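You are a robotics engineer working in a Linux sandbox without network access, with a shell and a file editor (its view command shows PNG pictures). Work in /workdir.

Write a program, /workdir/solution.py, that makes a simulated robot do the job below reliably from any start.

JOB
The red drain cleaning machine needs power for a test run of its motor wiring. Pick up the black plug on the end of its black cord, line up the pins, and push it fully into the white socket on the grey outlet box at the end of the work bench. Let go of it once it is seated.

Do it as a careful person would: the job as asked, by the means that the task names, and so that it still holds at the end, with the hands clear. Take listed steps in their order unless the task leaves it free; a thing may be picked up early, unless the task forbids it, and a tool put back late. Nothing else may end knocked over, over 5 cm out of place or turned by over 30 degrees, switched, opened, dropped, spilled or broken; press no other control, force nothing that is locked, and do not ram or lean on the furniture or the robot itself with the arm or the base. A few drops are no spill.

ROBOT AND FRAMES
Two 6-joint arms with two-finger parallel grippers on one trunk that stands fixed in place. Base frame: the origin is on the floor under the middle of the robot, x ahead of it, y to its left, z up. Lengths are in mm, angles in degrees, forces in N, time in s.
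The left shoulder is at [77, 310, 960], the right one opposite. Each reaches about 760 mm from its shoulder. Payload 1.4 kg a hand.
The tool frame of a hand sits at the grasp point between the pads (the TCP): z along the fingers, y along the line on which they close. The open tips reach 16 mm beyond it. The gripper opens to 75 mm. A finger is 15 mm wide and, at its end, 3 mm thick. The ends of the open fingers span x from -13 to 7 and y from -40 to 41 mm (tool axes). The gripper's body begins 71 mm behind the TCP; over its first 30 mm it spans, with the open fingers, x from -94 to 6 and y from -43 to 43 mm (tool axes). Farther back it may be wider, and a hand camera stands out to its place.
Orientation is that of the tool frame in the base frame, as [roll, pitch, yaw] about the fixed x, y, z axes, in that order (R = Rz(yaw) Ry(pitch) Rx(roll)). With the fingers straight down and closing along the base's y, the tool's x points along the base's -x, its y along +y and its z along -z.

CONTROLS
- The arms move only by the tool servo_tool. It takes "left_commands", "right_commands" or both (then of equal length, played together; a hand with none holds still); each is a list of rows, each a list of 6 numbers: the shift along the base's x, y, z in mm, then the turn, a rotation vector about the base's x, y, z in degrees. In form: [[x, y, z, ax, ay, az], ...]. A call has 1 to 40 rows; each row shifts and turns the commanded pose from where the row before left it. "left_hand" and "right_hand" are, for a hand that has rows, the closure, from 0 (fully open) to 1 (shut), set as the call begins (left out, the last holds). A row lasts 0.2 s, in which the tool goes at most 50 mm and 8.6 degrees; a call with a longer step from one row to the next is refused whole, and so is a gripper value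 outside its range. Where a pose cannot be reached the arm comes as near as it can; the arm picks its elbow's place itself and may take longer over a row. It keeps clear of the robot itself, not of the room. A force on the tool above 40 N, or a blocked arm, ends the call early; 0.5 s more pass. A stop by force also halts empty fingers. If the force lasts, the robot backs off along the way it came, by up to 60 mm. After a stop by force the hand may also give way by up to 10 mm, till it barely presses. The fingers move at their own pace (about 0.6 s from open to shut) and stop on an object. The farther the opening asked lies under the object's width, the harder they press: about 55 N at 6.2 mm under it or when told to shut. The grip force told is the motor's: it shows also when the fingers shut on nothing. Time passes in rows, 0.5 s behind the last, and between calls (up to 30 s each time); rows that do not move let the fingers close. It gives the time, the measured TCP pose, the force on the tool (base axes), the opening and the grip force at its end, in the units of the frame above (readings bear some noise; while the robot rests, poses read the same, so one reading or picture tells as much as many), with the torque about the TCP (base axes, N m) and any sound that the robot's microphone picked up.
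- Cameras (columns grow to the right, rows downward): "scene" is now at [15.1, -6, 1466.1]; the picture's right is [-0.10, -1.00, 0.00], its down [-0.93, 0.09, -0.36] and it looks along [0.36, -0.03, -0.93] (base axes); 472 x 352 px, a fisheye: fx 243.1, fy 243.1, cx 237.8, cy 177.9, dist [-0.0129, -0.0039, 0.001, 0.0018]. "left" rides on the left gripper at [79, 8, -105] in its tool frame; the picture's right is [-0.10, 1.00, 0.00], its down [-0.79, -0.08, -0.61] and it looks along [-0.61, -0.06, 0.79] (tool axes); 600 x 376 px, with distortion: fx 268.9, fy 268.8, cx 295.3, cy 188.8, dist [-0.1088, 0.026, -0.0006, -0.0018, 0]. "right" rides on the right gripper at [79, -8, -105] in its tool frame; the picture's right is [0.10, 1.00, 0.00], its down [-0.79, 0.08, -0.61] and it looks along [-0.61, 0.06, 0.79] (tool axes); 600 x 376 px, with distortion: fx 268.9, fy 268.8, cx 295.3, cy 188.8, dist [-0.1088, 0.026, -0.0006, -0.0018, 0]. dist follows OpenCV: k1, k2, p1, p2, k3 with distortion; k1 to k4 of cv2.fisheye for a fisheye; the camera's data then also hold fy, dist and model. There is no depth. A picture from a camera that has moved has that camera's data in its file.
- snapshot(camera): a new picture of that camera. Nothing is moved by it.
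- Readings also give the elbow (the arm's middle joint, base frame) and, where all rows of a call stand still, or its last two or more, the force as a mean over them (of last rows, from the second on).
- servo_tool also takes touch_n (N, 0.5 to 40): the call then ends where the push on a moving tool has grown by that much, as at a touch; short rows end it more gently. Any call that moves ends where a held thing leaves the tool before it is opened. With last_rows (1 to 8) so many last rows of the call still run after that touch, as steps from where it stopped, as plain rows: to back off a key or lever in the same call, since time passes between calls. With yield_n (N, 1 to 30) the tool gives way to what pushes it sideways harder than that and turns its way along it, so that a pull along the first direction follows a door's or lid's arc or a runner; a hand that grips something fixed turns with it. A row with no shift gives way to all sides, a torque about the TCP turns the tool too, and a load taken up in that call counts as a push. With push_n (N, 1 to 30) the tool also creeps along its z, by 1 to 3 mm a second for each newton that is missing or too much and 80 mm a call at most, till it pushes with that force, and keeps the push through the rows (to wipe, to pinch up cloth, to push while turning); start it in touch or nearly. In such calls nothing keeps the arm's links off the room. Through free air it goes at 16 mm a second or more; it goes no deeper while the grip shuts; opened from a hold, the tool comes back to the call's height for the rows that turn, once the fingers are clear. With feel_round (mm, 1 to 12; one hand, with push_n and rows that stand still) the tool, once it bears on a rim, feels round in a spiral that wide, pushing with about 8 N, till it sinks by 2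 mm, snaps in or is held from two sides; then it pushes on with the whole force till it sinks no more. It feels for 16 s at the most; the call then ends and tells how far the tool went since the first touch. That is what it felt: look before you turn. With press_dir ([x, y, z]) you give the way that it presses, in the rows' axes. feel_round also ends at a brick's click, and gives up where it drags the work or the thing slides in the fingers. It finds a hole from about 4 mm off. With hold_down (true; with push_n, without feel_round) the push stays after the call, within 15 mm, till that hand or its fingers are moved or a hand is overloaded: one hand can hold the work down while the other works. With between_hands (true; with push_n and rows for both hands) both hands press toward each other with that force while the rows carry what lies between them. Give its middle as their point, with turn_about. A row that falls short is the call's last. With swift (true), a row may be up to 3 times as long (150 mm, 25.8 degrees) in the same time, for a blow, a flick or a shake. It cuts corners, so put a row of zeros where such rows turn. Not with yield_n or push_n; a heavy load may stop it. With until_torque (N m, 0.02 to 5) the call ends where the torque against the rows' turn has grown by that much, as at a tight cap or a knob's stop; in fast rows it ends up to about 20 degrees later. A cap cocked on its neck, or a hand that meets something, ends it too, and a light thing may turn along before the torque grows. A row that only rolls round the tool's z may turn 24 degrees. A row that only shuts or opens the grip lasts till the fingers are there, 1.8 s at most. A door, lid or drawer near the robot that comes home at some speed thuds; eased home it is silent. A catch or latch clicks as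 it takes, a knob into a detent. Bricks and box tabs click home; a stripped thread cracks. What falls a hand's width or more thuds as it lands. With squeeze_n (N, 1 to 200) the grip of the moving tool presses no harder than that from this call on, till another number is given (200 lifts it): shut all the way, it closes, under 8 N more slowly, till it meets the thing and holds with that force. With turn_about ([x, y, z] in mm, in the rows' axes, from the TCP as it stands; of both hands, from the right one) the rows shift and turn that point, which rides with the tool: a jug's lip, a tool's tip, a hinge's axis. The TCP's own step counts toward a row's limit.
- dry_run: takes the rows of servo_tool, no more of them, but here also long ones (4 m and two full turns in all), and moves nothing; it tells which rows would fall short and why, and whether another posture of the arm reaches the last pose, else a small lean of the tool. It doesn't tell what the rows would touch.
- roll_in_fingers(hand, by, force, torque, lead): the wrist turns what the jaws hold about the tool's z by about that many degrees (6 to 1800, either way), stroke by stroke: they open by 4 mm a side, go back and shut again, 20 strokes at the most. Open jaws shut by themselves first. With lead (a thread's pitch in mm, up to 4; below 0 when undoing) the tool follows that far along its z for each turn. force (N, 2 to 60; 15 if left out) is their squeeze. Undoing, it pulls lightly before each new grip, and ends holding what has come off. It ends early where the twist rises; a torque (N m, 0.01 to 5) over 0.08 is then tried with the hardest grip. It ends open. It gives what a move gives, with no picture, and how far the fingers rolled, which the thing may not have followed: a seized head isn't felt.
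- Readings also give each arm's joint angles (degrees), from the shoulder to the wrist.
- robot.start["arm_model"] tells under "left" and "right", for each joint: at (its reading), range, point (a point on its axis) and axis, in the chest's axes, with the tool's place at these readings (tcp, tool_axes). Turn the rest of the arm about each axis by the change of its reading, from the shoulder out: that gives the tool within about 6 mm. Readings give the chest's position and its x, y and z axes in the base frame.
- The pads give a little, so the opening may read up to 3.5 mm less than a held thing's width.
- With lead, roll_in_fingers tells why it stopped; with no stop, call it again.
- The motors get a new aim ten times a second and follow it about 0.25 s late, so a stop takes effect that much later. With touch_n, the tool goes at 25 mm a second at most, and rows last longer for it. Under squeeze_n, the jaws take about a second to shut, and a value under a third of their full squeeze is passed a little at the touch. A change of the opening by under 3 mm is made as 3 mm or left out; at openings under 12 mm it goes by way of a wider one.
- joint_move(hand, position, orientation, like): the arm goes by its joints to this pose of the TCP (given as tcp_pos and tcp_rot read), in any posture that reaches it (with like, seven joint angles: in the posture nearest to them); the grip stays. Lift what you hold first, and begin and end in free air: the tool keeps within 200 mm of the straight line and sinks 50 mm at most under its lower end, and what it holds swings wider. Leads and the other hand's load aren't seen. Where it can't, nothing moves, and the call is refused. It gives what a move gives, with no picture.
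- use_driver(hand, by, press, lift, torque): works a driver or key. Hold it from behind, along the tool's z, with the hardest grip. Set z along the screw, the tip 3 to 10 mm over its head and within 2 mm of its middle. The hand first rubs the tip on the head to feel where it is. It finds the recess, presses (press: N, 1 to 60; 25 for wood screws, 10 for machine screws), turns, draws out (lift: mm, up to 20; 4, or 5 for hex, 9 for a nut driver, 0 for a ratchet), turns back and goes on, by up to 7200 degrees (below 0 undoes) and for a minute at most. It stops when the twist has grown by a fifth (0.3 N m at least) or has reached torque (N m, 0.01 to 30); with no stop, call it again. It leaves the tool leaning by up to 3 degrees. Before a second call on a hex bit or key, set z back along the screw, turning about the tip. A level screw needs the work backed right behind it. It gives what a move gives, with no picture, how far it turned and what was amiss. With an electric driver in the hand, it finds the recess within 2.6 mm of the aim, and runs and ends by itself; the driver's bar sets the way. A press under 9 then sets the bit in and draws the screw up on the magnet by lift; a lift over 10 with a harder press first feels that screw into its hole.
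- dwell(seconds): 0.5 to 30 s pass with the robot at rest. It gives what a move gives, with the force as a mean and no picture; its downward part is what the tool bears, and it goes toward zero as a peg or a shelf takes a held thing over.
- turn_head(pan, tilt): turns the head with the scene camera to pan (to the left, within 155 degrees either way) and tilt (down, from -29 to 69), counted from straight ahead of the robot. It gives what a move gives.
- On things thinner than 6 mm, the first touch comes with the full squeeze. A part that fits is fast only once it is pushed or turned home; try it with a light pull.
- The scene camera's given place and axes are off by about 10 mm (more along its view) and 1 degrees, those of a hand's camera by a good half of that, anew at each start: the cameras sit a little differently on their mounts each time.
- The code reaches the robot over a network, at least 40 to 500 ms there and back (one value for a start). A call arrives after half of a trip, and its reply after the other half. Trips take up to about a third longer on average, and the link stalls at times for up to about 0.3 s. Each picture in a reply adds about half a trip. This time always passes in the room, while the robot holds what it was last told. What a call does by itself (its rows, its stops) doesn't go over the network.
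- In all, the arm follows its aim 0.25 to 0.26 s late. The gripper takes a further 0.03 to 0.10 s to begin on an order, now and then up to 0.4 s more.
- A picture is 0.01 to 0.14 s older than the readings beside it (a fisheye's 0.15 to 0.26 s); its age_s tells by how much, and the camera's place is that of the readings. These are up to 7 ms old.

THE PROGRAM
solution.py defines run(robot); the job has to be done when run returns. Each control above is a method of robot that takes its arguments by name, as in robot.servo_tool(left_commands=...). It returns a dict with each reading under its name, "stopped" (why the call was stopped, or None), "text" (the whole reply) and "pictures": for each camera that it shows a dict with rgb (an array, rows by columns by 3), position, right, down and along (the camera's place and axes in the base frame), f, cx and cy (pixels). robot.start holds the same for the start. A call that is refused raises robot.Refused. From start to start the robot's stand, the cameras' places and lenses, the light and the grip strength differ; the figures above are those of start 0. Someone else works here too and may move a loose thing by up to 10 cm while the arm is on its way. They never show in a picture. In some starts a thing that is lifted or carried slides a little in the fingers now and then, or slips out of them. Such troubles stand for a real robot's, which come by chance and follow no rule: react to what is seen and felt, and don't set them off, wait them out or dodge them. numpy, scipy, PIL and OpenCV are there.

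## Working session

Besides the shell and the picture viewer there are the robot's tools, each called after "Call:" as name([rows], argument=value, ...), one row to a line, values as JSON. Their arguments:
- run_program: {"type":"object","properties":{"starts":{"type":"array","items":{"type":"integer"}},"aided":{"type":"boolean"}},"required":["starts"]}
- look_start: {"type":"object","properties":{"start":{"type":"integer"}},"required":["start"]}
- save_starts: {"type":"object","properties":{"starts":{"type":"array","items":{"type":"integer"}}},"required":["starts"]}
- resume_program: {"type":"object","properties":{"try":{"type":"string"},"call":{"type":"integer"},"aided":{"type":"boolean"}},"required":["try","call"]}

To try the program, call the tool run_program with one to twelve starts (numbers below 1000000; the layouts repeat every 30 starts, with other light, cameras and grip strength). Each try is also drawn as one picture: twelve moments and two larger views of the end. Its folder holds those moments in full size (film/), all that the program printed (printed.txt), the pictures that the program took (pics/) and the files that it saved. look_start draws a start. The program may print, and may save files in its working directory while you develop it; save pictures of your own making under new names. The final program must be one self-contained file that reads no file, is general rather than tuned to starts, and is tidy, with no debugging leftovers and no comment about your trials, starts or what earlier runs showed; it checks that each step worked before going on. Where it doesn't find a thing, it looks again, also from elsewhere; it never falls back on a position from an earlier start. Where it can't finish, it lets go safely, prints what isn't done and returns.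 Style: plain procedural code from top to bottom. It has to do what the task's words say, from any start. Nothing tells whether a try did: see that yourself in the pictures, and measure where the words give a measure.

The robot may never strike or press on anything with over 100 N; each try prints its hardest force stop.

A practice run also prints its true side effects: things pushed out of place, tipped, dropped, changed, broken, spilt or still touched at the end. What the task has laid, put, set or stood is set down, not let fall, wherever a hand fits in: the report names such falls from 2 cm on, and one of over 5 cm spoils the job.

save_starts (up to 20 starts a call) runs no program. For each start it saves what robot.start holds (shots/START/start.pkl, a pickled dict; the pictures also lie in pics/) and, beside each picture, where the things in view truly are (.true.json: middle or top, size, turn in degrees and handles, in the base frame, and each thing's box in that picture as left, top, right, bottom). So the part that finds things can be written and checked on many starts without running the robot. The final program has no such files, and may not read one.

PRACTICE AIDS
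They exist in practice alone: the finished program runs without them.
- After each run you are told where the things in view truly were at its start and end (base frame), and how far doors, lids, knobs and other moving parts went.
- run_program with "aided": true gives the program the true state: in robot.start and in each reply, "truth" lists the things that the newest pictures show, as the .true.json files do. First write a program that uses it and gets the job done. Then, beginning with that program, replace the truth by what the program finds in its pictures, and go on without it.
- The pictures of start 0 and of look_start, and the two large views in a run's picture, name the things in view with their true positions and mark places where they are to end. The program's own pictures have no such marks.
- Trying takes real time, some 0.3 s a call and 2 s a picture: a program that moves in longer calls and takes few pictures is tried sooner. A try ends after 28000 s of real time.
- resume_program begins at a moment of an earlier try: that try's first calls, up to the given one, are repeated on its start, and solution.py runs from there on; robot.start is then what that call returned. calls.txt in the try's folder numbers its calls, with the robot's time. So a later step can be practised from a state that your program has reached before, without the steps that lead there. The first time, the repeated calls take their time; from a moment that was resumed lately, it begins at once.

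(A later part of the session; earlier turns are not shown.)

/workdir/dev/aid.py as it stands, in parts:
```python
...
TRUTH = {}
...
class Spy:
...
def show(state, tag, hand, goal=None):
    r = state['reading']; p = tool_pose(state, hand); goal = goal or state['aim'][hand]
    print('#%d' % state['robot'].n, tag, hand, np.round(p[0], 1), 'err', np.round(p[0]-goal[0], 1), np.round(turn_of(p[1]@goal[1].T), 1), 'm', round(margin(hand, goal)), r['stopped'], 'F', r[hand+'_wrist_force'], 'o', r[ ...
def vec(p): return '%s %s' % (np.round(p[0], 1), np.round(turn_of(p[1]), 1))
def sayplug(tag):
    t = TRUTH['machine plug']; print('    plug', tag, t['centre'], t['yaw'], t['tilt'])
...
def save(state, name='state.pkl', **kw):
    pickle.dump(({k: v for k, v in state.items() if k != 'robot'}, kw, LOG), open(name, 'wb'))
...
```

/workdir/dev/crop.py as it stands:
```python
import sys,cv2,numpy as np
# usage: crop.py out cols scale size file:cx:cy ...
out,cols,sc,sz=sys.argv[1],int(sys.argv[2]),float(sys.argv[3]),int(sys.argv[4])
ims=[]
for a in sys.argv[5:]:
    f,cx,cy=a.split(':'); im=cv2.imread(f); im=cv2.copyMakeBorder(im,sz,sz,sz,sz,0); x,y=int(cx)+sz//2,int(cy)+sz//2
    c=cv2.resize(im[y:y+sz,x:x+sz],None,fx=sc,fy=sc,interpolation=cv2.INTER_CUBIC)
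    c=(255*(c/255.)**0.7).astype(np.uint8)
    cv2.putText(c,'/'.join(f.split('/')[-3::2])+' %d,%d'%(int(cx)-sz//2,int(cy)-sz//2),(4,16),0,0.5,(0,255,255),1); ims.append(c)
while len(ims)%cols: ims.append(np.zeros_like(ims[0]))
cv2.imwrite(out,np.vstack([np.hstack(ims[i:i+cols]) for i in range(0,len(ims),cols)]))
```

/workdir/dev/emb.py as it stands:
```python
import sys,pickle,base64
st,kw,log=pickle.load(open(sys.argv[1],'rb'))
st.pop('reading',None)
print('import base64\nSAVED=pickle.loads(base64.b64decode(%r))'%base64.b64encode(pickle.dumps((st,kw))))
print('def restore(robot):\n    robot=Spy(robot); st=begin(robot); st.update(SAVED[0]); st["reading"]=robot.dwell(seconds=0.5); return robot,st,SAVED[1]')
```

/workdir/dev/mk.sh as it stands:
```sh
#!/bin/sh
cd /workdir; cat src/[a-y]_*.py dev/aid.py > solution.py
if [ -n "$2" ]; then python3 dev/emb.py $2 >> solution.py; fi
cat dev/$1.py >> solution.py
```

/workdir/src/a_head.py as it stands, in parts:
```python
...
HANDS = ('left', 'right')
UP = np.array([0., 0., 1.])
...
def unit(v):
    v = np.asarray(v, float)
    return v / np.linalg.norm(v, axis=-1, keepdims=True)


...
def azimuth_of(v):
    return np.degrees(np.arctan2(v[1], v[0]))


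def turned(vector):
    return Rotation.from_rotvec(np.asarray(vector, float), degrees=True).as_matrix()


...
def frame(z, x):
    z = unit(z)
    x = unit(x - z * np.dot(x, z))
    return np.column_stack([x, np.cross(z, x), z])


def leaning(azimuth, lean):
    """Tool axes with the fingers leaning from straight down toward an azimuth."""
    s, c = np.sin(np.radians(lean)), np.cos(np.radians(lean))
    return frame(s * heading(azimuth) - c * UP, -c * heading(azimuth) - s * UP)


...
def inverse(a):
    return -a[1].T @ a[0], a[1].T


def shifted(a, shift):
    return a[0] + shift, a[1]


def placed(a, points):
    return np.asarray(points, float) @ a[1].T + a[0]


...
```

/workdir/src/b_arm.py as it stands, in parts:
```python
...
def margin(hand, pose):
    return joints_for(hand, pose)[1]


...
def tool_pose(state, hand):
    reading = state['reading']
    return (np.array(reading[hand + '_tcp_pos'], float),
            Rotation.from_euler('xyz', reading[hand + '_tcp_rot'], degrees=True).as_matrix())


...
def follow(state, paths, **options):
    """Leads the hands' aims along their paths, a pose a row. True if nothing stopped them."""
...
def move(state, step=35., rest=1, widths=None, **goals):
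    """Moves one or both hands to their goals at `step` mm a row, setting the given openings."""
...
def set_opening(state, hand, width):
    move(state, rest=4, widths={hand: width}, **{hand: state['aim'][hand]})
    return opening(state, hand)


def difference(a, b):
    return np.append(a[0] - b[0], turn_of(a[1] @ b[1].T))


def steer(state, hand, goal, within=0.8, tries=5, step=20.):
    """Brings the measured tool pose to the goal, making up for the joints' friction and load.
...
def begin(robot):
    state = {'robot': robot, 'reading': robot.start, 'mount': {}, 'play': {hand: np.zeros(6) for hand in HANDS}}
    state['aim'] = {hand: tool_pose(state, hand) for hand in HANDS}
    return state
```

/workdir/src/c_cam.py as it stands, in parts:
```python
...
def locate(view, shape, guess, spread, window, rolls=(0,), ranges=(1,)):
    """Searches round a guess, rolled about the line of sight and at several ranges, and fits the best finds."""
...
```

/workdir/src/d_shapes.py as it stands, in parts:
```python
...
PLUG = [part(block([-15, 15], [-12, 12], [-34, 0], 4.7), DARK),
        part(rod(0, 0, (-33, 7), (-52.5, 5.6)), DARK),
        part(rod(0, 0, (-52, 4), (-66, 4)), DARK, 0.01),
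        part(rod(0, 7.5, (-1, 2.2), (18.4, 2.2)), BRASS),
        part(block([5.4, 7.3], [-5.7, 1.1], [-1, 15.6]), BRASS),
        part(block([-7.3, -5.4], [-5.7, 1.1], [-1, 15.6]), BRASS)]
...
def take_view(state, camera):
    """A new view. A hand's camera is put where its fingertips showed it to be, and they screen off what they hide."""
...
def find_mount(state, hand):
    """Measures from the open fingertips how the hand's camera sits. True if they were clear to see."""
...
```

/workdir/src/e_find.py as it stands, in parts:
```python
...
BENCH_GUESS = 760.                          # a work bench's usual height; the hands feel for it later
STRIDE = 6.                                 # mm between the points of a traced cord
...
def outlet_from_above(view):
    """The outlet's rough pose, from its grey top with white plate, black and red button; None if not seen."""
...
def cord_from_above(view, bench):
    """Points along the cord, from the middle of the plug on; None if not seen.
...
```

```bash
cd /workdir; sed -i "/print('  ', path\[0\]/d" src/e_find.py; cat > src/f_cord.py <<'E'
# ---------------------------------------------------------------- picking up the cord

PARKED = {'left': (np.array([340., 400., 1020.]), leaning(0, 15)),
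          'right': (np.array([300., -400., 1020.]), leaning(0, 15))}
HOLD = 340.             # mm along the cord from the plug to where the right hand holds it
PAD = 14.               # mm from the TCP to the part of the fingertips that takes the cord


def survey(state):
    """Looks over the bench with the head, turning it until both the outlet and the cord were seen."""
    outlet = cord = None
    for pan, tilt in ((0, 52), (15, 45), (-15, 58), (30, 58), (-30, 45)):
        state['robot'].turn_head(pan=pan, tilt=tilt)
        view = take_view(state, 'scene')
        outlet = outlet or outlet_from_above(view)
        cord = cord_from_above(view, BENCH_GUESS) if cord is None else cord
        if outlet and cord is not None:
            break
    return outlet, cord


def lying_plug(cord, roll=0.):
    """The pose of a plug that lies at the start of a cord, ground pin down unless it has rolled."""
    pins = unit(cord[0] - cord[6])
    return cord[0] + 17 * pins + 8 * UP, frame(pins, np.cross(pins, UP)) @ turned([0, 0, roll])


def grip_on_cord(hand, cord, wanted, leeway):
    """The best reachable grip within `leeway` of `wanted` mm along the cord, with the plug's side ahead; or None."""
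    options = []
    for index in range(int((wanted - leeway) / STRIDE), int((wanted + leeway) / STRIDE) + 1):
        along = azimuth_of(cord[index - 3] - cord[index + 3])
        for skew in (0, -10, 10, -20, 20):
            for lean in (36, 40, 30, 44):
                R = leaning(along + skew, lean)
                pose = (cord[index] - PAD * R[:, 2], R)
                if min(margin(hand, shifted(pose, height * UP)) for height in (-15, 60)) > 5:
                    options.append((abs(index * STRIDE - wanted) / 10 + abs(skew) / 10 + abs(lean - 37) / 6, index, pose))
    return min(options, key=lambda option: option[0], default=(0, 0, None))[1:]


E
cat > dev/e17.py <<'E'
def run(robot):
    robot = Spy(robot); st = begin(robot)
    move(st, **PARKED)
    print([find_mount(st, h) for h in HANDS])
    outlet, cord = survey(st); sayplug('start')
    i, grip = grip_on_cord('right', cord, HOLD, 40); print(i, vec(grip))
    above = shifted(grip, 60*UP)
    move(st, right=shifted(above, 100*UP-60*grip[1][:, 2]*[1, 1, 0]), widths={'right': 45}, rest=0)
    move(st, right=above); steer(st, 'right', above, within=3, tries=2); show(st, 'above', 'right', above)
    v = take_view(st, 'right'); guess = lying_plug(cord)
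    plug, share = locate(v, PLUG, guess, [20, 20, 20, 5, 10, 5], 70, (-5, 0, 5), (0.85, 0.92, 1, 1.08, 1.15))
    off = placed(plug, [0, 0, -17])-placed(guess, [0, 0, -17]); print(share, off, plug[1].round(2)); sayplug('above')
    cord = cord+off
    i, grip = grip_on_cord('right', cord, HOLD, 40); print(i, vec(grip))
    near = shifted(grip, 20*UP)
    move(st, step=15, right=near); steer(st, 'right', near, within=2, tries=2); show(st, 'near', 'right', near); take_view(st, 'right')
    move(st, step=8, right=shifted(st['aim']['right'], -32*UP)); show(st, 'down', 'right', grip)
    print('grip', set_opening(st, 'right', 0)); take_view(st, 'right')
    move(st, step=15, right=shifted(st['aim']['right'], [-20, -20, 170])); sayplug('lift'); take_view(st, 'scene')
    rp = lambda a, g, z, az, lean, roll=0: (placed(outlet, [a, g, -z]), leaning(az, lean)@turned([0, 0, roll]))
    print(vec(outlet))
    save(st, outlet=outlet, cord=cord)
    for c in ((-135, 80, 270, 45, 70), (-95, 80, 300, 45, 100), (-95, 80, 280, 45, 115), (-95, 40, 280, 45, 115)):
        move(st, step=15, rest=5, right=rp(*c)); show(st, c, 'right'); take_view(st, 'scene'); sayplug(c)
        print('  in box', placed(inverse(outlet), TRUTH['machine plug']['centre']).round(), TRUTH['steel parts dish']['centre'], TRUTH['steel parts dish']['yaw'])
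E
dev/mk.sh e17
```

```text
(no output)
```

Call:
run_program(starts=[0,3], aided=true)

```text
start 0: the program ran to its end; ended at 34 s after 26 calls; force stops 0; side effects: mains cord is still touched; picture: runs/022_start0/film.png
truly, at the start (base frame, mm): machine plug middle [641.0, 82.0, 772.0], turned 135.0 degrees; bench outlet middle [585.0, -129.0, 806.0], turned -135.0 degrees; outlet test button middle [605.0, -149.0, 808.0], slid to -0.0 (shut 0.0, open 2.0); outlet reset button middle [616.0, -160.0, 808.0], slid to -0.0 (shut 0.0, open 2.0)
truly, at the end (base frame, mm): machine plug middle [706.0, 57.0, 950.0], turned -137.0 degrees; bench outlet middle [585.0, -129.0, 806.0], turned -135.0 degrees; new motor box cover middle [801.0, -52.0, 862.0], turned -135.0 degrees; outlet test button middle [605.0, -149.0, 808.0], slid to -0.0 (shut 0.0, open 2.0); outlet reset button middle [616.0, -160.0, 808.0], slid to -0.0 (shut 0.0, open 2.0); machine cord middle [842.0, 222.0, 939.0]; new motor pulley middle [785.0, -226.0, 835.0], turned to 0.0 degrees (shut 0.0, open 360.0); new motor middle [865.0, -121.0, 838.0], turned -135.0 degrees; steel parts dish middle [792.0, 276.0, 777.0], turned -135.0 degrees
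truly, parts that move: outlet test button slides from 0 (shut) to 2 (open) mm: -0 at the start, -0 to -0 on the way, -0 at the end; outlet reset button slides from 0 (shut) to 2 (open) mm: -0 at the start, -0 to -0 on the way, -0 at the end; new motor pulley turns from 0 (shut) to 360 (open) degrees: 0 at the start, 0 to 0 on the way, 0 at the end
[np.True_, np.True_]
    plug start [641.0, 82.0, 772.0] 135.0 90
57 [526.4  93.2 775.3] [-76.4 125.9  24.8]
#8 above right [527.3  94.3 837.7] err [0.9 1.1 2.4] [ 0.1 -0.2  0.2] m 7 None F [-6.9, -6.1, 0.4] o 45.0
0.7867661963721373 [ 6.51744137 -0.54614586  7.49988855] [[-0.72 -0.   -0.69]
 [ 0.69  0.07 -0.72]
 [ 0.05 -1.   -0.05]]
    plug above [641.0, 82.0, 772.0] 135.0 90
57 [532.6  92.  782.2] [-74.4 122.7  27.1]
#12 near right [533.4  92.  804.5] err [ 0.8 -0.   2.3] [-0.  -0.  -0.1] m 15 None F [-1.0, -0.9, -1.2] o 45.0
#14 down right [538.7  95.4 794.3] err [ 6.1  3.4 12.1] [ 1.2 -1.6 -0.1] m 16 None F [-1.3, -1.9, 1.3] o 45.0
grip 7.9
    plug lift [585.0, 72.0, 779.0] 156.0 90
[ 573.1 -114.5  807.3] [  72.8 -164.6   -0. ]
#19 (-135, 80, 270, 45, 70) right [ 601.9   39.5 1049.5] err [ -2.7   0.3 -27.8] [-2.4  3.2  0.4] m 18 None F [6.8, 3.4, -0.4] o 7.9
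    plug (-135, 80, 270, 45, 70) [656.0, 69.0, 857.0] -143.0 74
  in box [-192.   62.  -50.] [792.0, 276.0, 777.0] -135.0
#21 (-95, 80, 300, 45, 100) right [ 579.7   10.9 1076.8] err [  2.    1.3 -30.5] [-2.7  4.4 -0.1] m 42 None F [5.7, 3.4, -2.3] o 7.9
    plug (-95, 80, 300, 45, 100) [666.0, 72.0, 924.0] -139.0 63
  in box [-201.   57. -117.] [792.0, 276.0, 777.0] -135.0
#23 (-95, 80, 280, 45, 115) right [ 579.7   12.2 1071.2] err [  2.    2.6 -16.1] [-2.2  3.4  0.4] m 11 None F [0.7, 0.6, 0.4] o 7.9
    plug (-95, 80, 280, 45, 115) [680.0, 84.0, 950.0] -141.0 56
  in box [-219.   54. -143.] [792.0, 276.0, 777.0] -135.0
#25 (-95, 40, 280, 45, 115) right [ 608.2  -18.  1070. ] err [  0.9  -0.7 -17.3] [-1.6  3.4 -0.1] m 13 None F [-5.0, -1.6, -0.4] o 7.9
    plug (-95, 40, 280, 45, 115) [706.0, 58.0, 950.0] -136.0 56
  in box [-217.   18. -143.] [792.0, 276.0, 777.0] -135.0

start 3: the program ran to its end; ended at 38 s after 26 calls; force stops 0; side effects: mains cord is still touched; picture: runs/022_start3/film.png
truly, at the start (base frame, mm): machine plug middle [605.0, 118.0, 772.0], turned 135.0 degrees; bench outlet middle [549.0, -94.0, 806.0], turned -135.0 degrees; outlet test button middle [569.0, -114.0, 808.0], slid to -0.0 (shut 0.0, open 2.0); outlet reset button middle [581.0, -125.0, 808.0], slid to -0.0 (shut 0.0, open 2.0)
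truly, at the end (base frame, mm): machine plug middle [660.0, 73.0, 1049.0], turned -136.0 degrees; bench outlet middle [549.0, -94.0, 806.0], turned -135.0 degrees; new motor box cover middle [766.0, -17.0, 862.0], turned -135.0 degrees; outlet test button middle [569.0, -114.0, 808.0], slid to -0.0 (shut 0.0, open 2.0); outlet reset button middle [581.0, -125.0, 808.0], slid to -0.0 (shut 0.0, open 2.0); new motor pulley middle [750.0, -190.0, 835.0], turned to 0.0 degrees (shut 0.0, open 360.0); machine cord middle [811.0, 260.0, 961.0]; new motor middle [829.0, -85.0, 838.0], turned -135.0 degrees
truly, parts that move: outlet test button slides from 0 (shut) to 2 (open) mm: -0 at the start, -0 to -0 on the way, -0 at the end; outlet reset button slides from 0 (shut) to 2 (open) mm: -0 at the start, -0 to -0 on the way, -0 at the end; new motor pulley turns from 0 (shut) to 360 (open) degrees: 0 at the start, 0 to 0 on the way, 0 at the end
[np.True_, np.True_]
    plug start [605.0, 118.0, 772.0] 135.0 90
57 [503.7 115.7 775.3] [-70.8 128.6  23. ]
#9 above right [502.9 116.4 835.3] err [-0.8  0.7 -0. ] [ 0.2 -0.1 -0.3] m 11 None F [0.7, -0.3, 1.1] o 45.0
0.806050787455834 [ 0.63676336 10.81237732 -2.90455367] [[-0.73 -0.02 -0.68]
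 [ 0.68  0.   -0.73]
 [ 0.02 -1.    0.02]]
    plug above [605.0, 118.0, 772.0] 135.0 90
57 [504.3 126.5 772.4] [-70.8 128.6  23. ]
#12 near right [504.  127.3 791.3] err [-0.3  0.8 -1.1] [0.1 0.1 0.3] m 10 None F [2.3, 1.7, 0.5] o 45.0
#14 down right [506.1 129.5 777.6] err [1.8 3.  5.2] [ 0.4 -0.3  0.2] m 11 None F [-1.2, -2.3, 5.8] o 45.0
grip 7.8
    plug lift [556.0, 110.0, 781.0] 155.0 86
[ 548.  -101.2  807.3] [  73.  -164.5   -0. ]
#19 (-135, 80, 270, 45, 70) right [ 576.4   49.8 1046.7] err [ -2.8  -2.8 -30.6] [-3.   3.9 -0.2] m 24 None F [6.6, 4.0, 0.2] o 7.8
    plug (-135, 80, 270, 45, 70) [650.0, 112.0, 929.0] -142.0 57
  in box [-227.   67. -122.] [757.0, 311.0, 777.0] -135.0
#21 (-95, 80, 300, 45, 100) right [ 555.2   24.4 1074. ] err [  2.8   1.5 -33.3] [-2.9  4.7 -0.1] m 41 None F [3.3, 2.8, -2.2] o 7.8
    plug (-95, 80, 300, 45, 100) [639.0, 96.0, 1018.0] -141.0 44
  in box [-207.   65. -211.] [757.0, 311.0, 777.0] -135.0
#23 (-95, 80, 280, 45, 115) right [ 556.1   25.5 1067.6] err [  3.7   2.6 -19.7] [-2.5  3.7  0.3] m 9 None F [1.0, 0.8, 0.0] o 7.8
    plug (-95, 80, 280, 45, 115) [636.0, 94.0, 1047.0] -141.0 36
  in box [-204.   66. -240.] [757.0, 311.0, 777.0] -135.0
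#25 (-95, 40, 280, 45, 115) right [ 583.8   -1.6 1067.9] err [  1.8   2.3 -19.4] [-1.9  3.3  0.2] m 11 None F [-2.6, -2.0, -0.8] o 7.8
    plug (-95, 40, 280, 45, 115) [659.0, 74.0, 1049.0] -135.0 36
  in box [-204.   35. -242.] [757.0, 311.0, 777.0] -135.0
```

```bash
cd /workdir; ls runs/022_start0/pics runs/022_start3/pics | grep png | tr '\n' ' '; cat dev/sheet.py | head -20
```

```text
000_left.png 000_right.png 000_scene.png 002_left.png 003_right.png 005_scene.png 010_right.png 015_right.png 018_right.png 021_scene.png 023_scene.png 025_scene.png 027_scene.png 029_scene.png 000_left.png 000_right.png 000_scene.png 002_left.png 003_right.png 005_scene.png 011_right.png 015_right.png 019_right.png 021_scene.png 023_scene.png 025_scene.png 027_scene.png 029_scene.png import sys,cv2,numpy as np,glob
# usage: sheet.py out cols scale files...
out,cols,sc=sys.argv[1],int(sys.argv[2]),float(sys.argv[3])
ims=[]
for f in sys.argv[4:]:
    im=cv2.imread(f); c=np.zeros((376,600,3),np.uint8)
    if im.shape[0]>376 or im.shape[1]>600: im=cv2.resize(im,None,fx=min(376/im.shape[0],600/im.shape[1]),fy=min(376/im.shape[0],600/im.shape[1]))
    c[:im.shape[0],:im.shape[1]]=im
    c=cv2.resize(c,None,fx=sc,fy=sc,interpolation=cv2.INTER_CUBIC)
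    cv2.putText(c,'/'.join(f.split('/')[-3::2]),(4,16),0,0.5,(0,255,255),1)
    ims.append(c)
while len(ims)%cols: ims.append(np.zeros_like(ims[0]))
cv2.imwrite(out,np.vstack([np.hstack(ims[i:i+cols]) for i in range(0,len(ims),cols)]))
```

View /workdir/runs/022_start0/film.png

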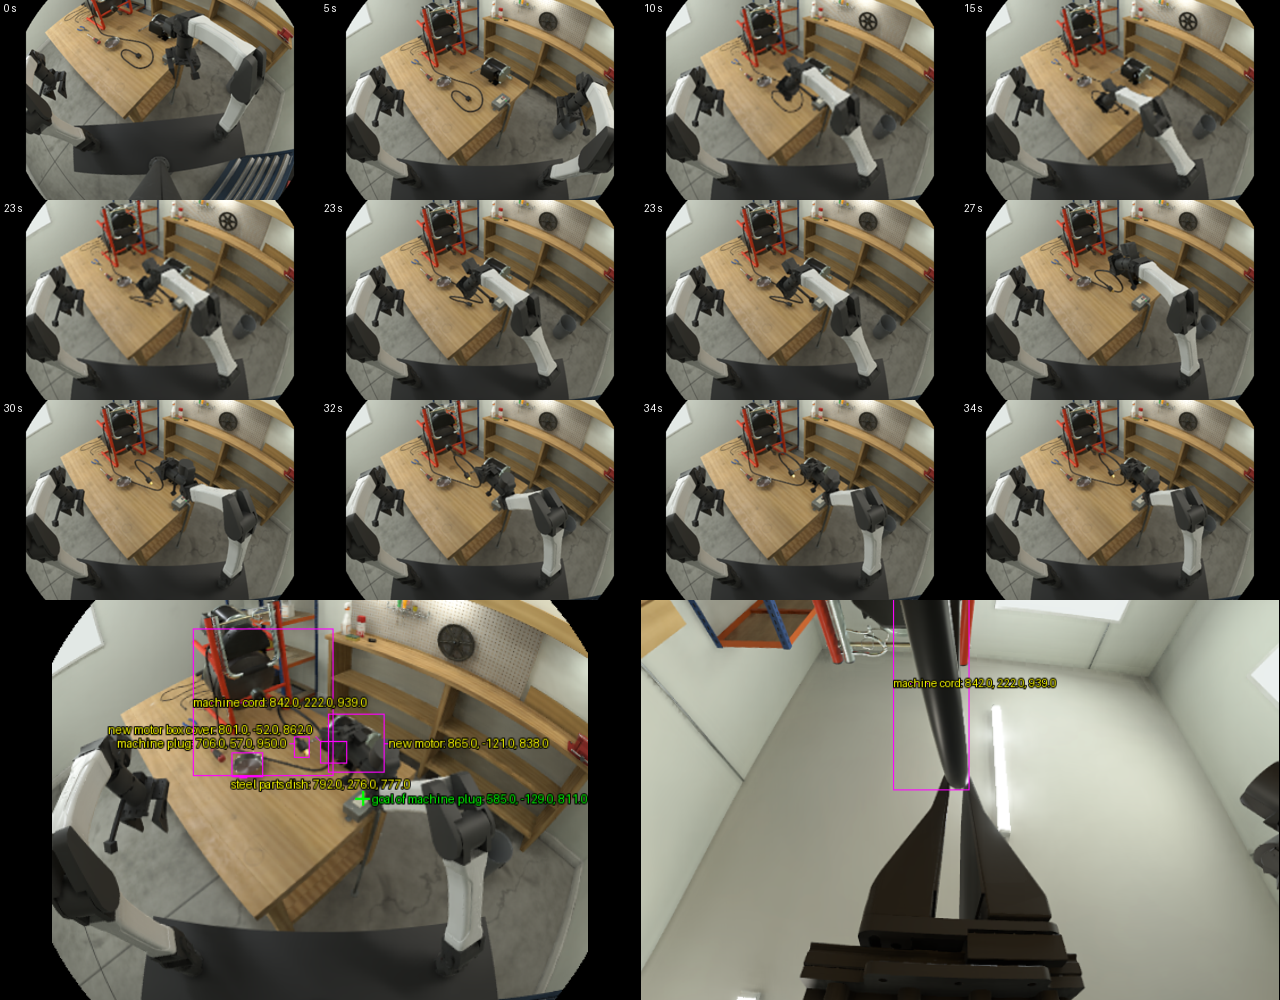

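```bash
cd /workdir; python3 dev/sheet.py pics/a.png 3 0.8 runs/022_start0/pics/{010,015,018}_right.png runs/022_start3/pics/{011,015,019}_right.png; python3 dev/crop.py pics/b.png 4 2.5 150 runs/022_start0/pics/{021,023,025,027}_scene.png:215:130 runs/022_start3/pics/{021,023,025,027}_scene.png:205:130; python3 -c "
import cv2,numpy as np
a=cv2.imread('pics/a.png');b=cv2.imread('pics/b.png');w=max(a.shape[1],b.shape[1])
cv2.imwrite('pics/a.png',np.vstack([cv2.copyMakeBorder(i,0,0,0,w-i.shape[1],0) for i in (a,b)]))"
```

```text
(no output)
```

View /workdir/pics/a.png

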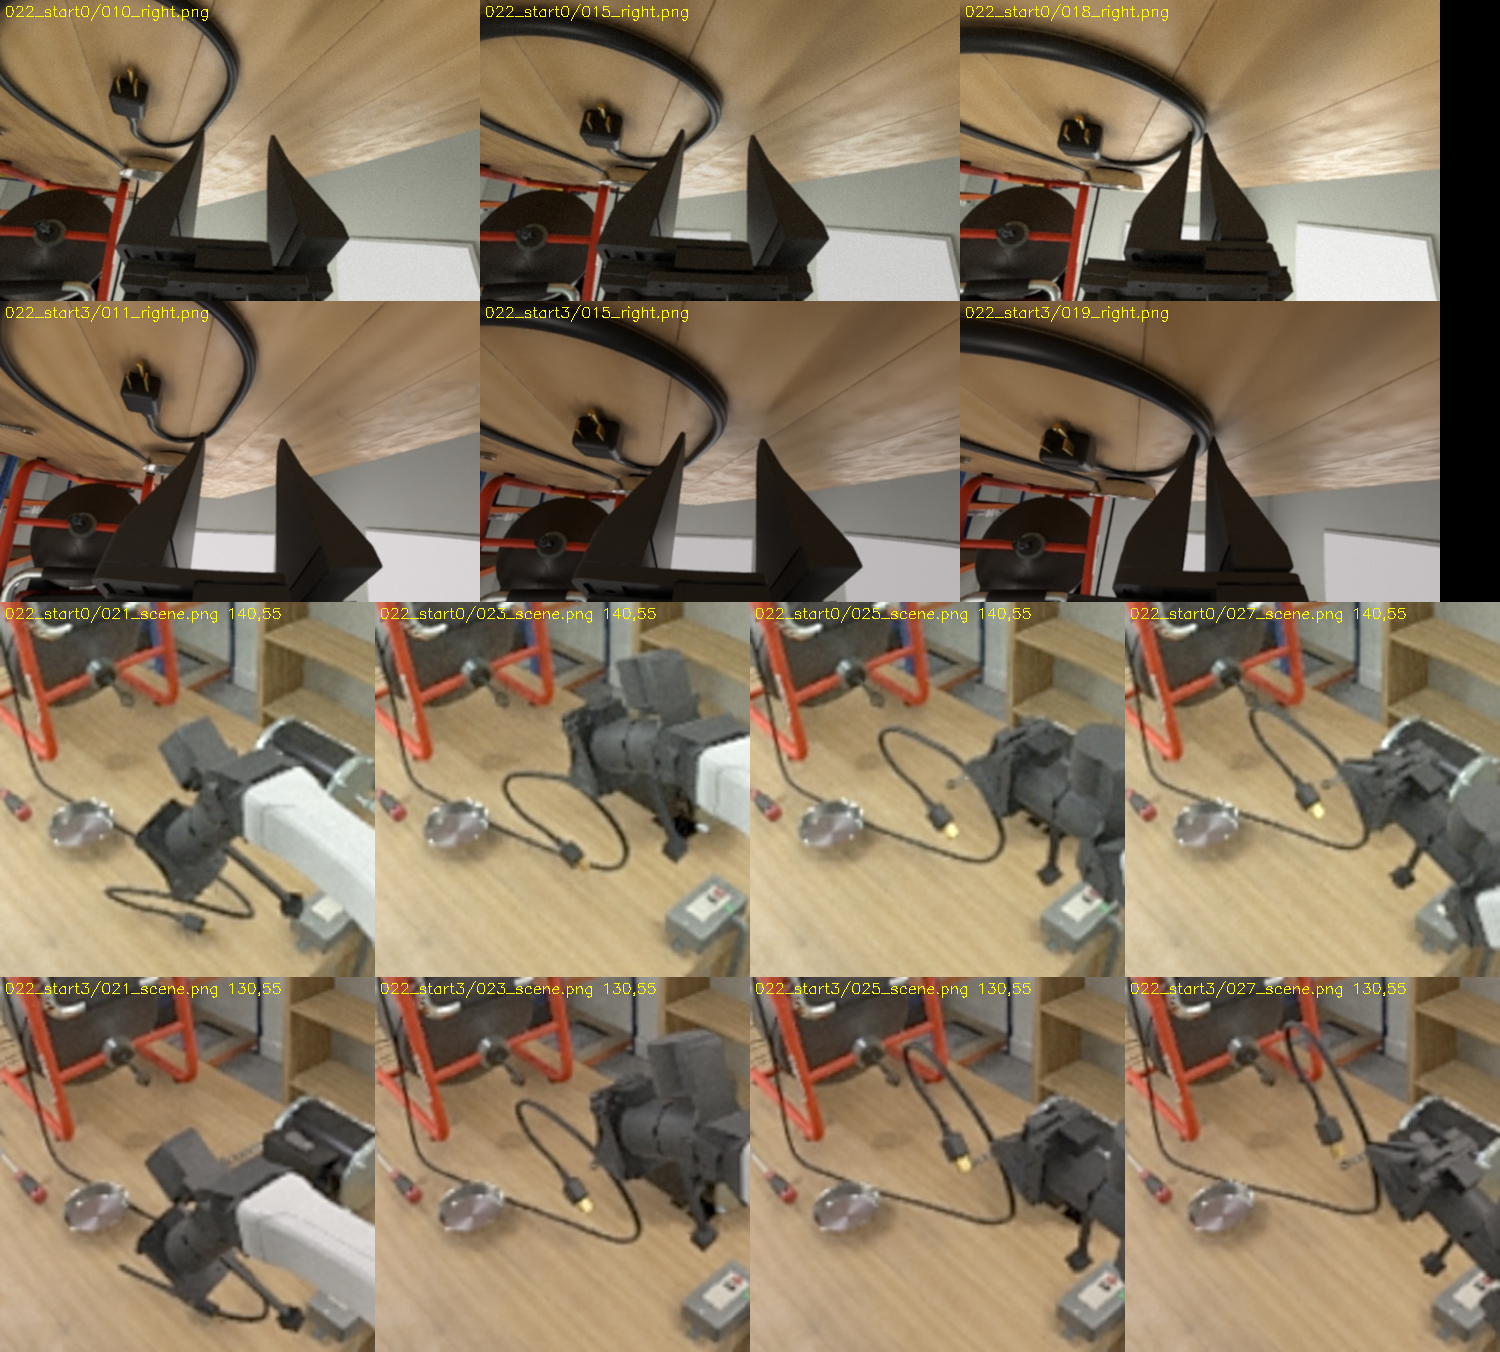

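```bash
cd /workdir; python3 - <<'E'
s=open('src/b_arm.py').read()
s=s.replace('''def difference(a, b):''','''def press(state, hand, direction, force, rows=10, **options):
    """Lets a hand creep on in a direction until it presses with a force."""
    follow(state, {hand: [state['aim'][hand]] * rows}, push_n=force, press_dir=list(map(float, direction)), **options)
    state['aim'][hand] = tool_pose(state, hand)


def difference(a, b):''')
open('src/b_arm.py','w').write(s)
s=open('dev/e17.py').read()
s=s.replace("""    move(st, step=8, right=shifted(st['aim']['right'], -32*UP)); show(st, 'down', 'right', grip)
    print('grip', set_opening(st, 'right', 0)); take_view(st, 'right')
""","""    press(st, 'right', -UP, 6, 14); show(st, 'down', 'right', grip); print(st['reading']['text'][:300])
    press(st, 'right', -UP, 6, 6, right_hand=1.); show(st, 'shut', 'right', grip); take_view(st, 'right')
""")
s=s.replace("((-135, 80, 270, 45, 70), (-95, 80, 300, 45, 100), (-95, 80, 280, 45, 115), (-95, 40, 280, 45, 115))","((-135, 80, 270, 45, 70), (-95, 80, 300, 45, 105))")
s+="""    for a, g, z, lean in ((-200, 230, 230, 60), (-200, 200, 200, 60)):
        move(st, left=rp(a, g, z, -45, lean)); show(st, 'look', 'left'); take_view(st, 'left')
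    save(st, outlet=outlet, cord=cord)
"""
open('dev/e17.py','w').write(s)
E
dev/mk.sh e17
```

```text
(no output)
```

Call:
run_program(starts=[0,3,5,6], aided=true)

```text
start 0: the program ran to its end; ended at 38 s after 27 calls; force stops 0; side effects: mains cord is still touched; picture: runs/023_start0/film.png
truly, at the start (base frame, mm): machine plug middle [641.0, 82.0, 772.0], turned 135.0 degrees; bench outlet middle [585.0, -129.0, 806.0], turned -135.0 degrees; outlet test button middle [605.0, -149.0, 808.0], slid to -0.0 (shut 0.0, open 2.0); outlet reset button middle [616.0, -160.0, 808.0], slid to -0.0 (shut 0.0, open 2.0)
truly, at the end (base frame, mm): machine plug middle [679.0, 75.0, 966.0], turned -143.0 degrees; bench outlet middle [585.0, -129.0, 806.0], turned -135.0 degrees; outlet test button middle [605.0, -149.0, 808.0], slid to -0.0 (shut 0.0, open 2.0); new motor box cover middle [801.0, -52.0, 862.0], turned -135.0 degrees; outlet reset button middle [616.0, -160.0, 808.0], slid to -0.0 (shut 0.0, open 2.0); machine cord middle [829.0, 233.0, 934.0]; steel parts dish middle [792.0, 276.0, 777.0], turned -135.0 degrees; new motor hose barb middle [836.0, -27.0, 801.0], turned to -0.0 degrees (shut 0.0, open 3.0); new motor pulley middle [785.0, -226.0, 835.0], turned to 0.0 degrees (shut 0.0, open 360.0); new motor middle [865.0, -121.0, 838.0], turned -135.0 degrees
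truly, parts that move: outlet test button slides from 0 (shut) to 2 (open) mm: -0 at the start, -0 to -0 on the way, -0 at the end; outlet reset button slides from 0 (shut) to 2 (open) mm: -0 at the start, -0 to -0 on the way, -0 at the end; new motor pulley turns from 0 (shut) to 360 (open) degrees: 0 at the start, 0 to 0 on the way, 0 at the end; new motor hose barb turns from 0 (shut) to 3 (open) degrees: -0 at the start, -0 to -0 on the way, -0 at the end
[np.True_, np.True_]
    plug start [641.0, 82.0, 772.0] 135.0 90
57 [526.2  93.  775.3] [-76.8 125.7  24.9]
#9 above right [524.1  90.9 825.5] err [-2.1 -2.1 -9.8] [-0.7  0.7 -0.1] m 7 None F [2.3, 1.5, 1.1] o 45.0
0.7322489591435382 [ 6.88368347 -0.95251849  8.07564855] [[-0.73  0.01 -0.69]
 [ 0.69  0.07 -0.72]
 [ 0.04 -1.   -0.06]]
    plug above [641.0, 82.0, 772.0] 135.0 90
57 [532.7  91.4 782.8] [-74.8 122.5  27.2]
#13 near right [532.3  91.9 803.8] err [-0.4  0.5  1. ] [ 0.2 -0.3 -0. ] m 15 None F [6.3, 4.9, -2.3] o 45.0
#15 down right [536.2  95.1 786. ] err [3.5 3.7 3.2] [ 1.2 -1.6 -0. ] m 16 None F [0.0, -1.4, 4.4] o 45.0
clock: 19.9
left_tcp_pos: [338.1, 401.0, 1016.3]
left_tcp_rot: [179.8, 14.0, 180.0]
left_wrist_force: [0.4, 0.8, -1.4]
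left_mean force: [0.73, 0.86, -0.78]
left_wrist_torque: [0.06, 0.04, 0.0]
left_opening: 74.9
left_finger_force: 0.0
left_joint angles: [-19.7, 2.5, 0.0, 92.9, 71.3, 85.5, -19.2]
lef
#16 shut right [535.3  98.1 784.9] err [2.6 6.7 2.1] [ 2.2 -1.4  0.4] m 16 None F [-2.9, -2.2, 7.8] o 7.9
    plug lift [594.0, 72.0, 779.0] 151.0 90
[ 573.4 -114.6  807.3] [  73.5 -164.3   -0. ]
#20 (-135, 80, 270, 45, 70) right [ 595.9   33.6 1018.6] err [ -7.9  -5.7 -58.7] [-3.6  4.8  0.1] m 18 None F [3.1, 1.7, -1.5] o 7.9
    plug (-135, 80, 270, 45, 70) [674.0, 83.0, 861.0] -144.0 63
  in box [-214.   57.  -54.] [792.0, 276.0, 777.0] -135.0
#22 (-95, 80, 300, 45, 105) right [ 575.3    6.9 1053.6] err [ -1.8  -2.6 -53.7] [-3.4  5.  -0.2] m 33 None F [2.2, 1.3, -1.2] o 7.9
    plug (-95, 80, 300, 45, 105) [679.0, 76.0, 967.0] -143.0 49
  in box [-213.   48. -160.] [792.0, 276.0, 777.0] -135.0
#24 look left [ 534.2  191.3 1038.2] err [-1.1  3.5  0.9] [0.2 0.4 0.6] m 53 None F [-5.2, 0.9, -1.2] o 74.9
#26 look left [ 555.6  169.5 1007.5] err [-2.   1.7  0.2] [ 0.1  0.3 -0.3] m 55 None F [-5.2, 1.6, -2.0] o 74.9

start 3: the program ran to its end; ended at 38 s after 25 calls; force stops 0; side effects: mains cord is still touched; picture: runs/023_start3/film.png
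truly, at the start (base frame, mm): machine plug middle [605.0, 118.0, 772.0], turned 135.0 degrees; bench outlet middle [549.0, -94.0, 806.0], turned -135.0 degrees; outlet test button middle [569.0, -114.0, 808.0], slid to -0.0 (shut 0.0, open 2.0); outlet reset button middle [581.0, -125.0, 808.0], slid to -0.0 (shut 0.0, open 2.0)
truly, at the end (base frame, mm): machine plug middle [635.0, 89.0, 1008.0], turned -141.0 degrees; bench outlet middle [549.0, -94.0, 806.0], turned -135.0 degrees; machine cord middle [794.0, 259.0, 948.0]; outlet test button middle [569.0, -114.0, 808.0], slid to -0.0 (shut 0.0, open 2.0); outlet reset button middle [581.0, -125.0, 808.0], slid to -0.0 (shut 0.0, open 2.0); new motor box cover middle [766.0, -17.0, 862.0], turned -135.0 degrees; steel parts dish middle [757.0, 311.0, 777.0], turned -135.0 degrees; new motor hose barb middle [801.0, 8.0, 801.0], turned to -0.0 degrees (shut 0.0, open 3.0); new motor pulley middle [750.0, -190.0, 835.0], turned to 0.0 degrees (shut 0.0, open 360.0); new motor middle [829.0, -85.0, 838.0], turned -135.0 degrees
truly, parts that move: outlet test button slides from 0 (shut) to 2 (open) mm: -0 at the start, -0 to -0 on the way, -0 at the end; outlet reset button slides from 0 (shut) to 2 (open) mm: -0 at the start, -0 to -0 on the way, -0 at the end; new motor pulley turns from 0 (shut) to 360 (open) degrees: 0 at the start, 0 to 0 on the way, 0 at the end; new motor hose barb turns from 0 (shut) to 3 (open) degrees: -0 at the start, -0 to -0 on the way, -0 at the end
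[np.True_, np.True_]
    plug start [605.0, 118.0, 772.0] 135.0 90
57 [503.5 113.9 775.3] [-70.6 128.7  22.9]
#8 above right [503.9 115.8 837.3] err [0.4 1.9 2. ] [ 0.3 -0.4  0.1] m 11 None F [-7.0, -5.2, 1.0] o 45.0
0.7939830090603527 [ 0.96045339 11.1255203  -3.13570254] [[-0.73 -0.02 -0.68]
 [ 0.68  0.01 -0.73]
 [ 0.02 -1.    0.01]]
    plug above [605.0, 118.0, 772.0] 135.0 90
57 [504.5 125.  772.2] [-70.6 128.7  22.9]
#11 near right [503.7 124.5 790.5] err [-0.8 -0.5 -1.7] [-0.2  0.3 -0.2] m 11 None F [-6.1, -6.8, 0.2] o 45.0
#13 down right [507.1 128.5 777.3] err [2.6 3.5 5.1] [ 0.8 -0.7 -0.1] m 11 None F [-2.3, -3.2, 6.7] o 45.0
clock: 19.8
left_tcp_pos: [337.1, 401.1, 1016.3]
left_tcp_rot: [-179.9, 13.9, 180.0]
left_wrist_force: [0.8, 0.9, -0.2]
left_mean force: [0.26, 0.66, -0.82]
left_wrist_torque: [0.01, 0.04, -0.03]
left_opening: 75.0
left_finger_force: 0.0
left_joint angles: [-19.9, 2.4, 0.0, 93.0, 71.5, 85.2, -19.4]

#14 shut right [507.3 132.9 776.7] err [2.8 7.9 4.5] [ 1.5 -0.8  0.2] m 11 None F [-5.1, -5.9, 9.0] o 7.8
    plug lift [558.0, 107.0, 780.0] 150.0 89
[ 548.2 -101.2  807.3] [  71.7 -165.1   -0. ]
#18 (-135, 80, 270, 45, 70) right [ 573.6   43.8 1016.9] err [ -8.2  -8.3 -60.4] [-4.1  4.8 -0.4] m 23 None F [3.2, 1.0, -1.4] o 7.8
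    plug (-135, 80, 270, 45, 70) [645.0, 106.0, 895.0] -141.0 58
  in box [-218.   71.  -88.] [757.0, 311.0, 777.0] -135.0
#20 (-95, 80, 300, 45, 105) right [ 551.1   17.9 1054.8] err [ -3.4  -4.9 -52.5] [-3.2  5.2 -0.2] m 32 None F [1.9, 1.3, 0.0] o 7.8
    plug (-95, 80, 300, 45, 105) [635.0, 89.0, 1009.0] -141.0 42
  in box [-198.   66. -202.] [757.0, 311.0, 777.0] -135.0
#22 look left [ 515.3  203.7 1039.2] err [-1.2  1.7  1.9] [0.3 0.3 0.5] m 52 None F [-3.3, 0.3, 0.2] o 75.0
#24 look left [ 538.5  182.3 1014.4] err [0.1 0.8 7.1] [ 0.2 -0.6 -0.2] m 54 None F [-0.3, -0.1, 0.8] o 75.0

start 5: the program ran to its end; ended at 43 s after 26 calls; force stops 0; side effects: mains cord is still touched; picture: runs/023_start5/film.png
truly, at the start (base frame, mm): machine plug middle [535.0, 118.0, 772.0], turned 135.0 degrees; bench outlet middle [479.0, -94.0, 806.0], turned -135.0 degrees; outlet test button middle [499.0, -114.0, 808.0], slid to -0.0 (shut 0.0, open 2.0); outlet reset button middle [510.0, -125.0, 808.0], slid to -0.0 (shut 0.0, open 2.0); new motor cord locknut middle [674.0, -71.0, 859.0], turned to 0.0 degrees (shut 0.0, open 3.0); new motor pulley middle [679.0, -190.0, 835.0], turned to 0.0 degrees (shut 0.0, open 360.0); new motor box cover middle [695.0, -17.0, 862.0], turned -135.0 degrees
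truly, at the end (base frame, mm): machine plug middle [594.0, 81.0, 999.0], turned -146.0 degrees; bench outlet middle [479.0, -94.0, 806.0], turned -135.0 degrees; new motor box cover middle [695.0, -17.0, 862.0], turned -135.0 degrees; outlet test button middle [499.0, -114.0, 808.0], slid to -0.0 (shut 0.0, open 2.0); outlet reset button middle [510.0, -125.0, 808.0], slid to -0.0 (shut 0.0, open 2.0); machine cord middle [739.0, 267.0, 938.0]; new motor hose barb middle [730.0, 8.0, 801.0], turned to -0.0 degrees (shut 0.0, open 3.0); steel parts dish middle [686.0, 311.0, 777.0], turned -135.0 degrees; new motor pulley middle [679.0, -190.0, 835.0], turned to 0.0 degrees (shut 0.0, open 360.0); new motor middle [758.0, -86.0, 838.0], turned -135.0 degrees; new motor reset button middle [827.0, -22.0, 885.0], slid to -0.0 (shut 0.0, open 3.0)
truly, parts that move: outlet test button slides from 0 (shut) to 2 (open) mm: -0 at the start, -0 to -0 on the way, -0 at the end; outlet reset button slides from 0 (shut) to 2 (open) mm: -0 at the start, -0 to -0 on the way, -0 at the end; new motor cord locknut turns from 0 (shut) to 3 (open) degrees: 0 at the start, 0 to 0 on the way, 0 at the end; new motor pulley turns from 0 (shut) to 360 (open) degrees: 0 at the start, 0 to 0 on the way, 0 at the end; new motor hose barb turns from 0 (shut) to 3 (open) degrees: -0 at the start, -0 to -0 on the way, -0 at the end; new motor reset button slides from 0 (shut) to 3 (open) mm: -0 at the start, -0 to -0 on the way, -0 at the end
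[np.True_, np.True_]
    plug start [535.0, 118.0, 772.0] 135.0 90
57 [448.6 135.7 775.3] [-64.3 131.4  20.9]
#8 above right [448.1 135.8 835.2] err [-0.5  0.1 -0.1] [-0.1  0.1  0.1] m 24 None F [-3.9, -3.5, 0.6] o 45.1
0.8719177755444528 [-18.11363299  19.05126204  12.70677091] [[-0.78  0.03 -0.63]
 [ 0.63  0.06 -0.77]
 [ 0.02 -1.   -0.07]]
    plug above [535.0, 118.0, 772.0] 135.0 90
57 [430.4 154.8 788. ] [-64.3 131.4  20.9]
#12 near right [430.8 155.3 808.2] err [0.4 0.5 0.2] [-0.1 -0.  -0. ] m 25 None F [-4.7, -5.4, 0.7] o 45.1
#14 down right [432.  157.8 788.1] err [1.6 3.  0.1] [-0.1 -0.2 -0. ] m 26 None F [-0.8, -0.7, 6.4] o 45.1
clock: 22.1
left_tcp_pos: [337.5, 397.9, 1021.9]
left_tcp_rot: [179.6, 14.6, -179.9]
left_wrist_force: [-3.0, -1.8, -2.1]
left_mean force: [-2.28, -1.13, -1.71]
left_wrist_torque: [-0.01, 0.04, 0.0]
left_opening: 75.1
left_finger_force: 0.1
left_joint angles: [-19.1, 1.7, 0.0, 92.5, 71.9, 85.7, -18.
#15 shut right [434.6 160.2 787.8] err [ 4.2  5.4 -0.2] [ 0.8 -1.  -0.1] m 26 None F [-1.4, -1.2, 9.2] o 8.1
    plug lift [486.0, 113.0, 783.0] 154.0 82
[488.9 -95.2 807.3] [-69.4 166.1   0. ]
#19 (-135, 80, 270, 45, 70) right [ 516.8   50.8 1022.7] err [-10.   -6.3 -54.6] [-3.7  4.8  0.1] m 42 None F [2.4, 2.9, -1.9] o 8.1
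    plug (-135, 80, 270, 45, 70) [600.0, 93.0, 892.0] -148.0 54
  in box [-212.   53.  -85.] [686.0, 311.0, 777.0] -135.0
#21 (-95, 80, 300, 45, 105) right [ 492.6   23.9 1061.4] err [ -6.1  -4.7 -45.9] [-3.4  4.1  0.4] m 29 None F [0.0, -0.5, 0.7] o 8.1
    plug (-95, 80, 300, 45, 105) [594.0, 81.0, 1000.0] -145.0 37
  in box [-199.   49. -193.] [686.0, 311.0, 777.0] -135.0
#23 look left [ 465.1  212.3 1041. ] err [-0.6  3.6  3.7] [ 0.4 -0.2  0.6] m 51 None F [-1.6, 0.1, 0.6] o 75.1
#25 look left [ 486.6  189.1 1014.4] err [-0.5  1.4  7.1] [ 0.2 -0.6 -0.2] m 54 None F [-0.8, 1.7, 1.0] o 75.1

start 6: the program ran to its end; ended at 49 s after 26 calls; force stops 0; side effects: mains cord is still touched; picture: runs/023_start6/film.png
truly, at the start (base frame, mm): machine plug middle [570.0, 82.0, 772.0], turned 135.0 degrees; bench outlet middle [514.0, -129.0, 806.0], turned -135.0 degrees; outlet test button middle [534.0, -149.0, 808.0], slid to -0.0 (shut 0.0, open 2.0); outlet reset button middle [545.0, -160.0, 808.0], slid to -0.0 (shut 0.0, open 2.0); new motor pulley middle [715.0, -226.0, 835.0], turned to 0.0 degrees (shut 0.0, open 360.0)
truly, at the end (base frame, mm): machine plug middle [612.0, 53.0, 1011.0], turned -145.0 degrees; bench outlet middle [514.0, -129.0, 806.0], turned -135.0 degrees; machine cord middle [758.0, 223.0, 946.0]; outlet test button middle [534.0, -149.0, 808.0], slid to -0.0 (shut 0.0, open 2.0); new motor box cover middle [730.0, -52.0, 862.0], turned -135.0 degrees; outlet reset button middle [545.0, -160.0, 808.0], slid to -0.0 (shut 0.0, open 2.0); steel parts dish middle [721.0, 276.0, 777.0], turned -135.0 degrees; new motor hose barb middle [766.0, -27.0, 801.0], turned to -0.0 degrees (shut 0.0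, open 3.0); new motor pulley middle [715.0, -226.0, 835.0], turned to 0.0 degrees (shut 0.0, open 360.0); new motor middle [794.0, -121.0, 838.0], turned -135.0 degrees
truly, parts that move: outlet test button slides from 0 (shut) to 2 (open) mm: -0 at the start, -0 to -0 on the way, -0 at the end; outlet reset button slides from 0 (shut) to 2 (open) mm: -0 at the start, -0 to -0 on the way, -0 at the end; new motor pulley turns from 0 (shut) to 360 (open) degrees: 0 at the start, 0 to 0 on the way, 0 at the end; new motor hose barb turns from 0 (shut) to 3 (open) degrees: -0 at the start, -0 to -0 on the way, -0 at the end
[np.True_, np.True_]
    plug start [570.0, 82.0, 772.0] 135.0 90
57 [471.3  97.8 775.3] [-66.7 130.4  21.7]
#9 above right [472.2  99.2 836.1] err [0.9 1.4 0.8] [ 0.3 -0.3  0.1] m 29 None F [0.7, -0.3, 1.3] o 45.1
0.8993407871038426 [-1.97802201  2.24074265 -4.48757678] [[-0.74 -0.03 -0.67]
 [ 0.67  0.01 -0.74]
 [ 0.03 -1.    0.02]]
    plug above [570.0, 82.0, 772.0] 135.0 90
57 [469.3 100.  770.8] [-66.7 130.4  21.7]
#12 near right [468.5  99.4 790. ] err [-0.8 -0.6 -0.8] [ 0.2 -0.1  0.1] m 33 None F [1.0, 0.1, 1.5] o 45.1
#14 down right [468.8 100.5 777.5] err [-0.5  0.5  6.7] [ 0.3 -0.3  0.1] m 33 None F [-1.0, -2.2, 8.4] o 44.8
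clock: 25.4
left_tcp_pos: [337.7, 400.0, 1017.3]
left_tcp_rot: [-179.8, 13.9, 180.0]
left_wrist_force: [-0.2, 0.1, -1.1]
left_mean force: [0.04, 0.43, -0.89]
left_wrist_torque: [0.03, 0.03, -0.01]
left_opening: 74.9
left_finger_force: 0.1
left_joint angles: [-19.7, 2.5, 0.0, 92.7, 71.7, 85.2, -19.2]
#15 shut right [468.8 106.  776.7] err [-0.5  6.   5.9] [ 1.5 -0.6  0.5] m 33 None F [-2.5, -1.5, 8.3] o 8.0
    plug lift [515.0, 74.0, 781.0] 151.0 86
[ 515.4 -129.3  807.3] [  67.8 -166.7   -0. ]
#19 (-135, 80, 270, 45, 70) right [ 547.2   14.  1020.4] err [ -9.1  -8.2 -56.9] [-4.1  5.3 -0.5] m 39 None F [4.7, 3.3, -0.3] o 8.0
    plug (-135, 80, 270, 45, 70) [622.0, 69.0, 898.0] -145.0 58
  in box [-215.   68.  -91.] [721.0, 276.0, 777.0] -135.0
#21 (-95, 80, 300, 45, 105) right [ 523.9  -12.  1058.8] err [ -3.7  -6.3 -48.5] [-3.3  5.5 -0.5] m 29 None F [-0.1, 1.2, 0.3] o 8.0
    plug (-95, 80, 300, 45, 105) [612.0, 53.0, 1012.0] -145.0 41
  in box [-196.   63. -205.] [721.0, 276.0, 777.0] -135.0
#23 look left [ 497.7  177.5 1042. ] err [-0.5  2.5  4.7] [ 0.  -0.3  0.5] m 55 None F [-1.5, 0.9, 1.5] o 74.9
#25 look left [ 518.   154.9 1013.6] err [-1.1  1.4  6.3] [-0.  -0.8 -0.1] m 58 None F [0.1, 0.2, 2.5] o 74.9
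```

```bash
cd /workdir; python3 dev/sheet.py pics/a.png 2 1 $(for s in 0 3 5 6; do ls runs/023_start$s/pics/*left.png | tail -2 | head -1; done)
```

```text
(no output)
```

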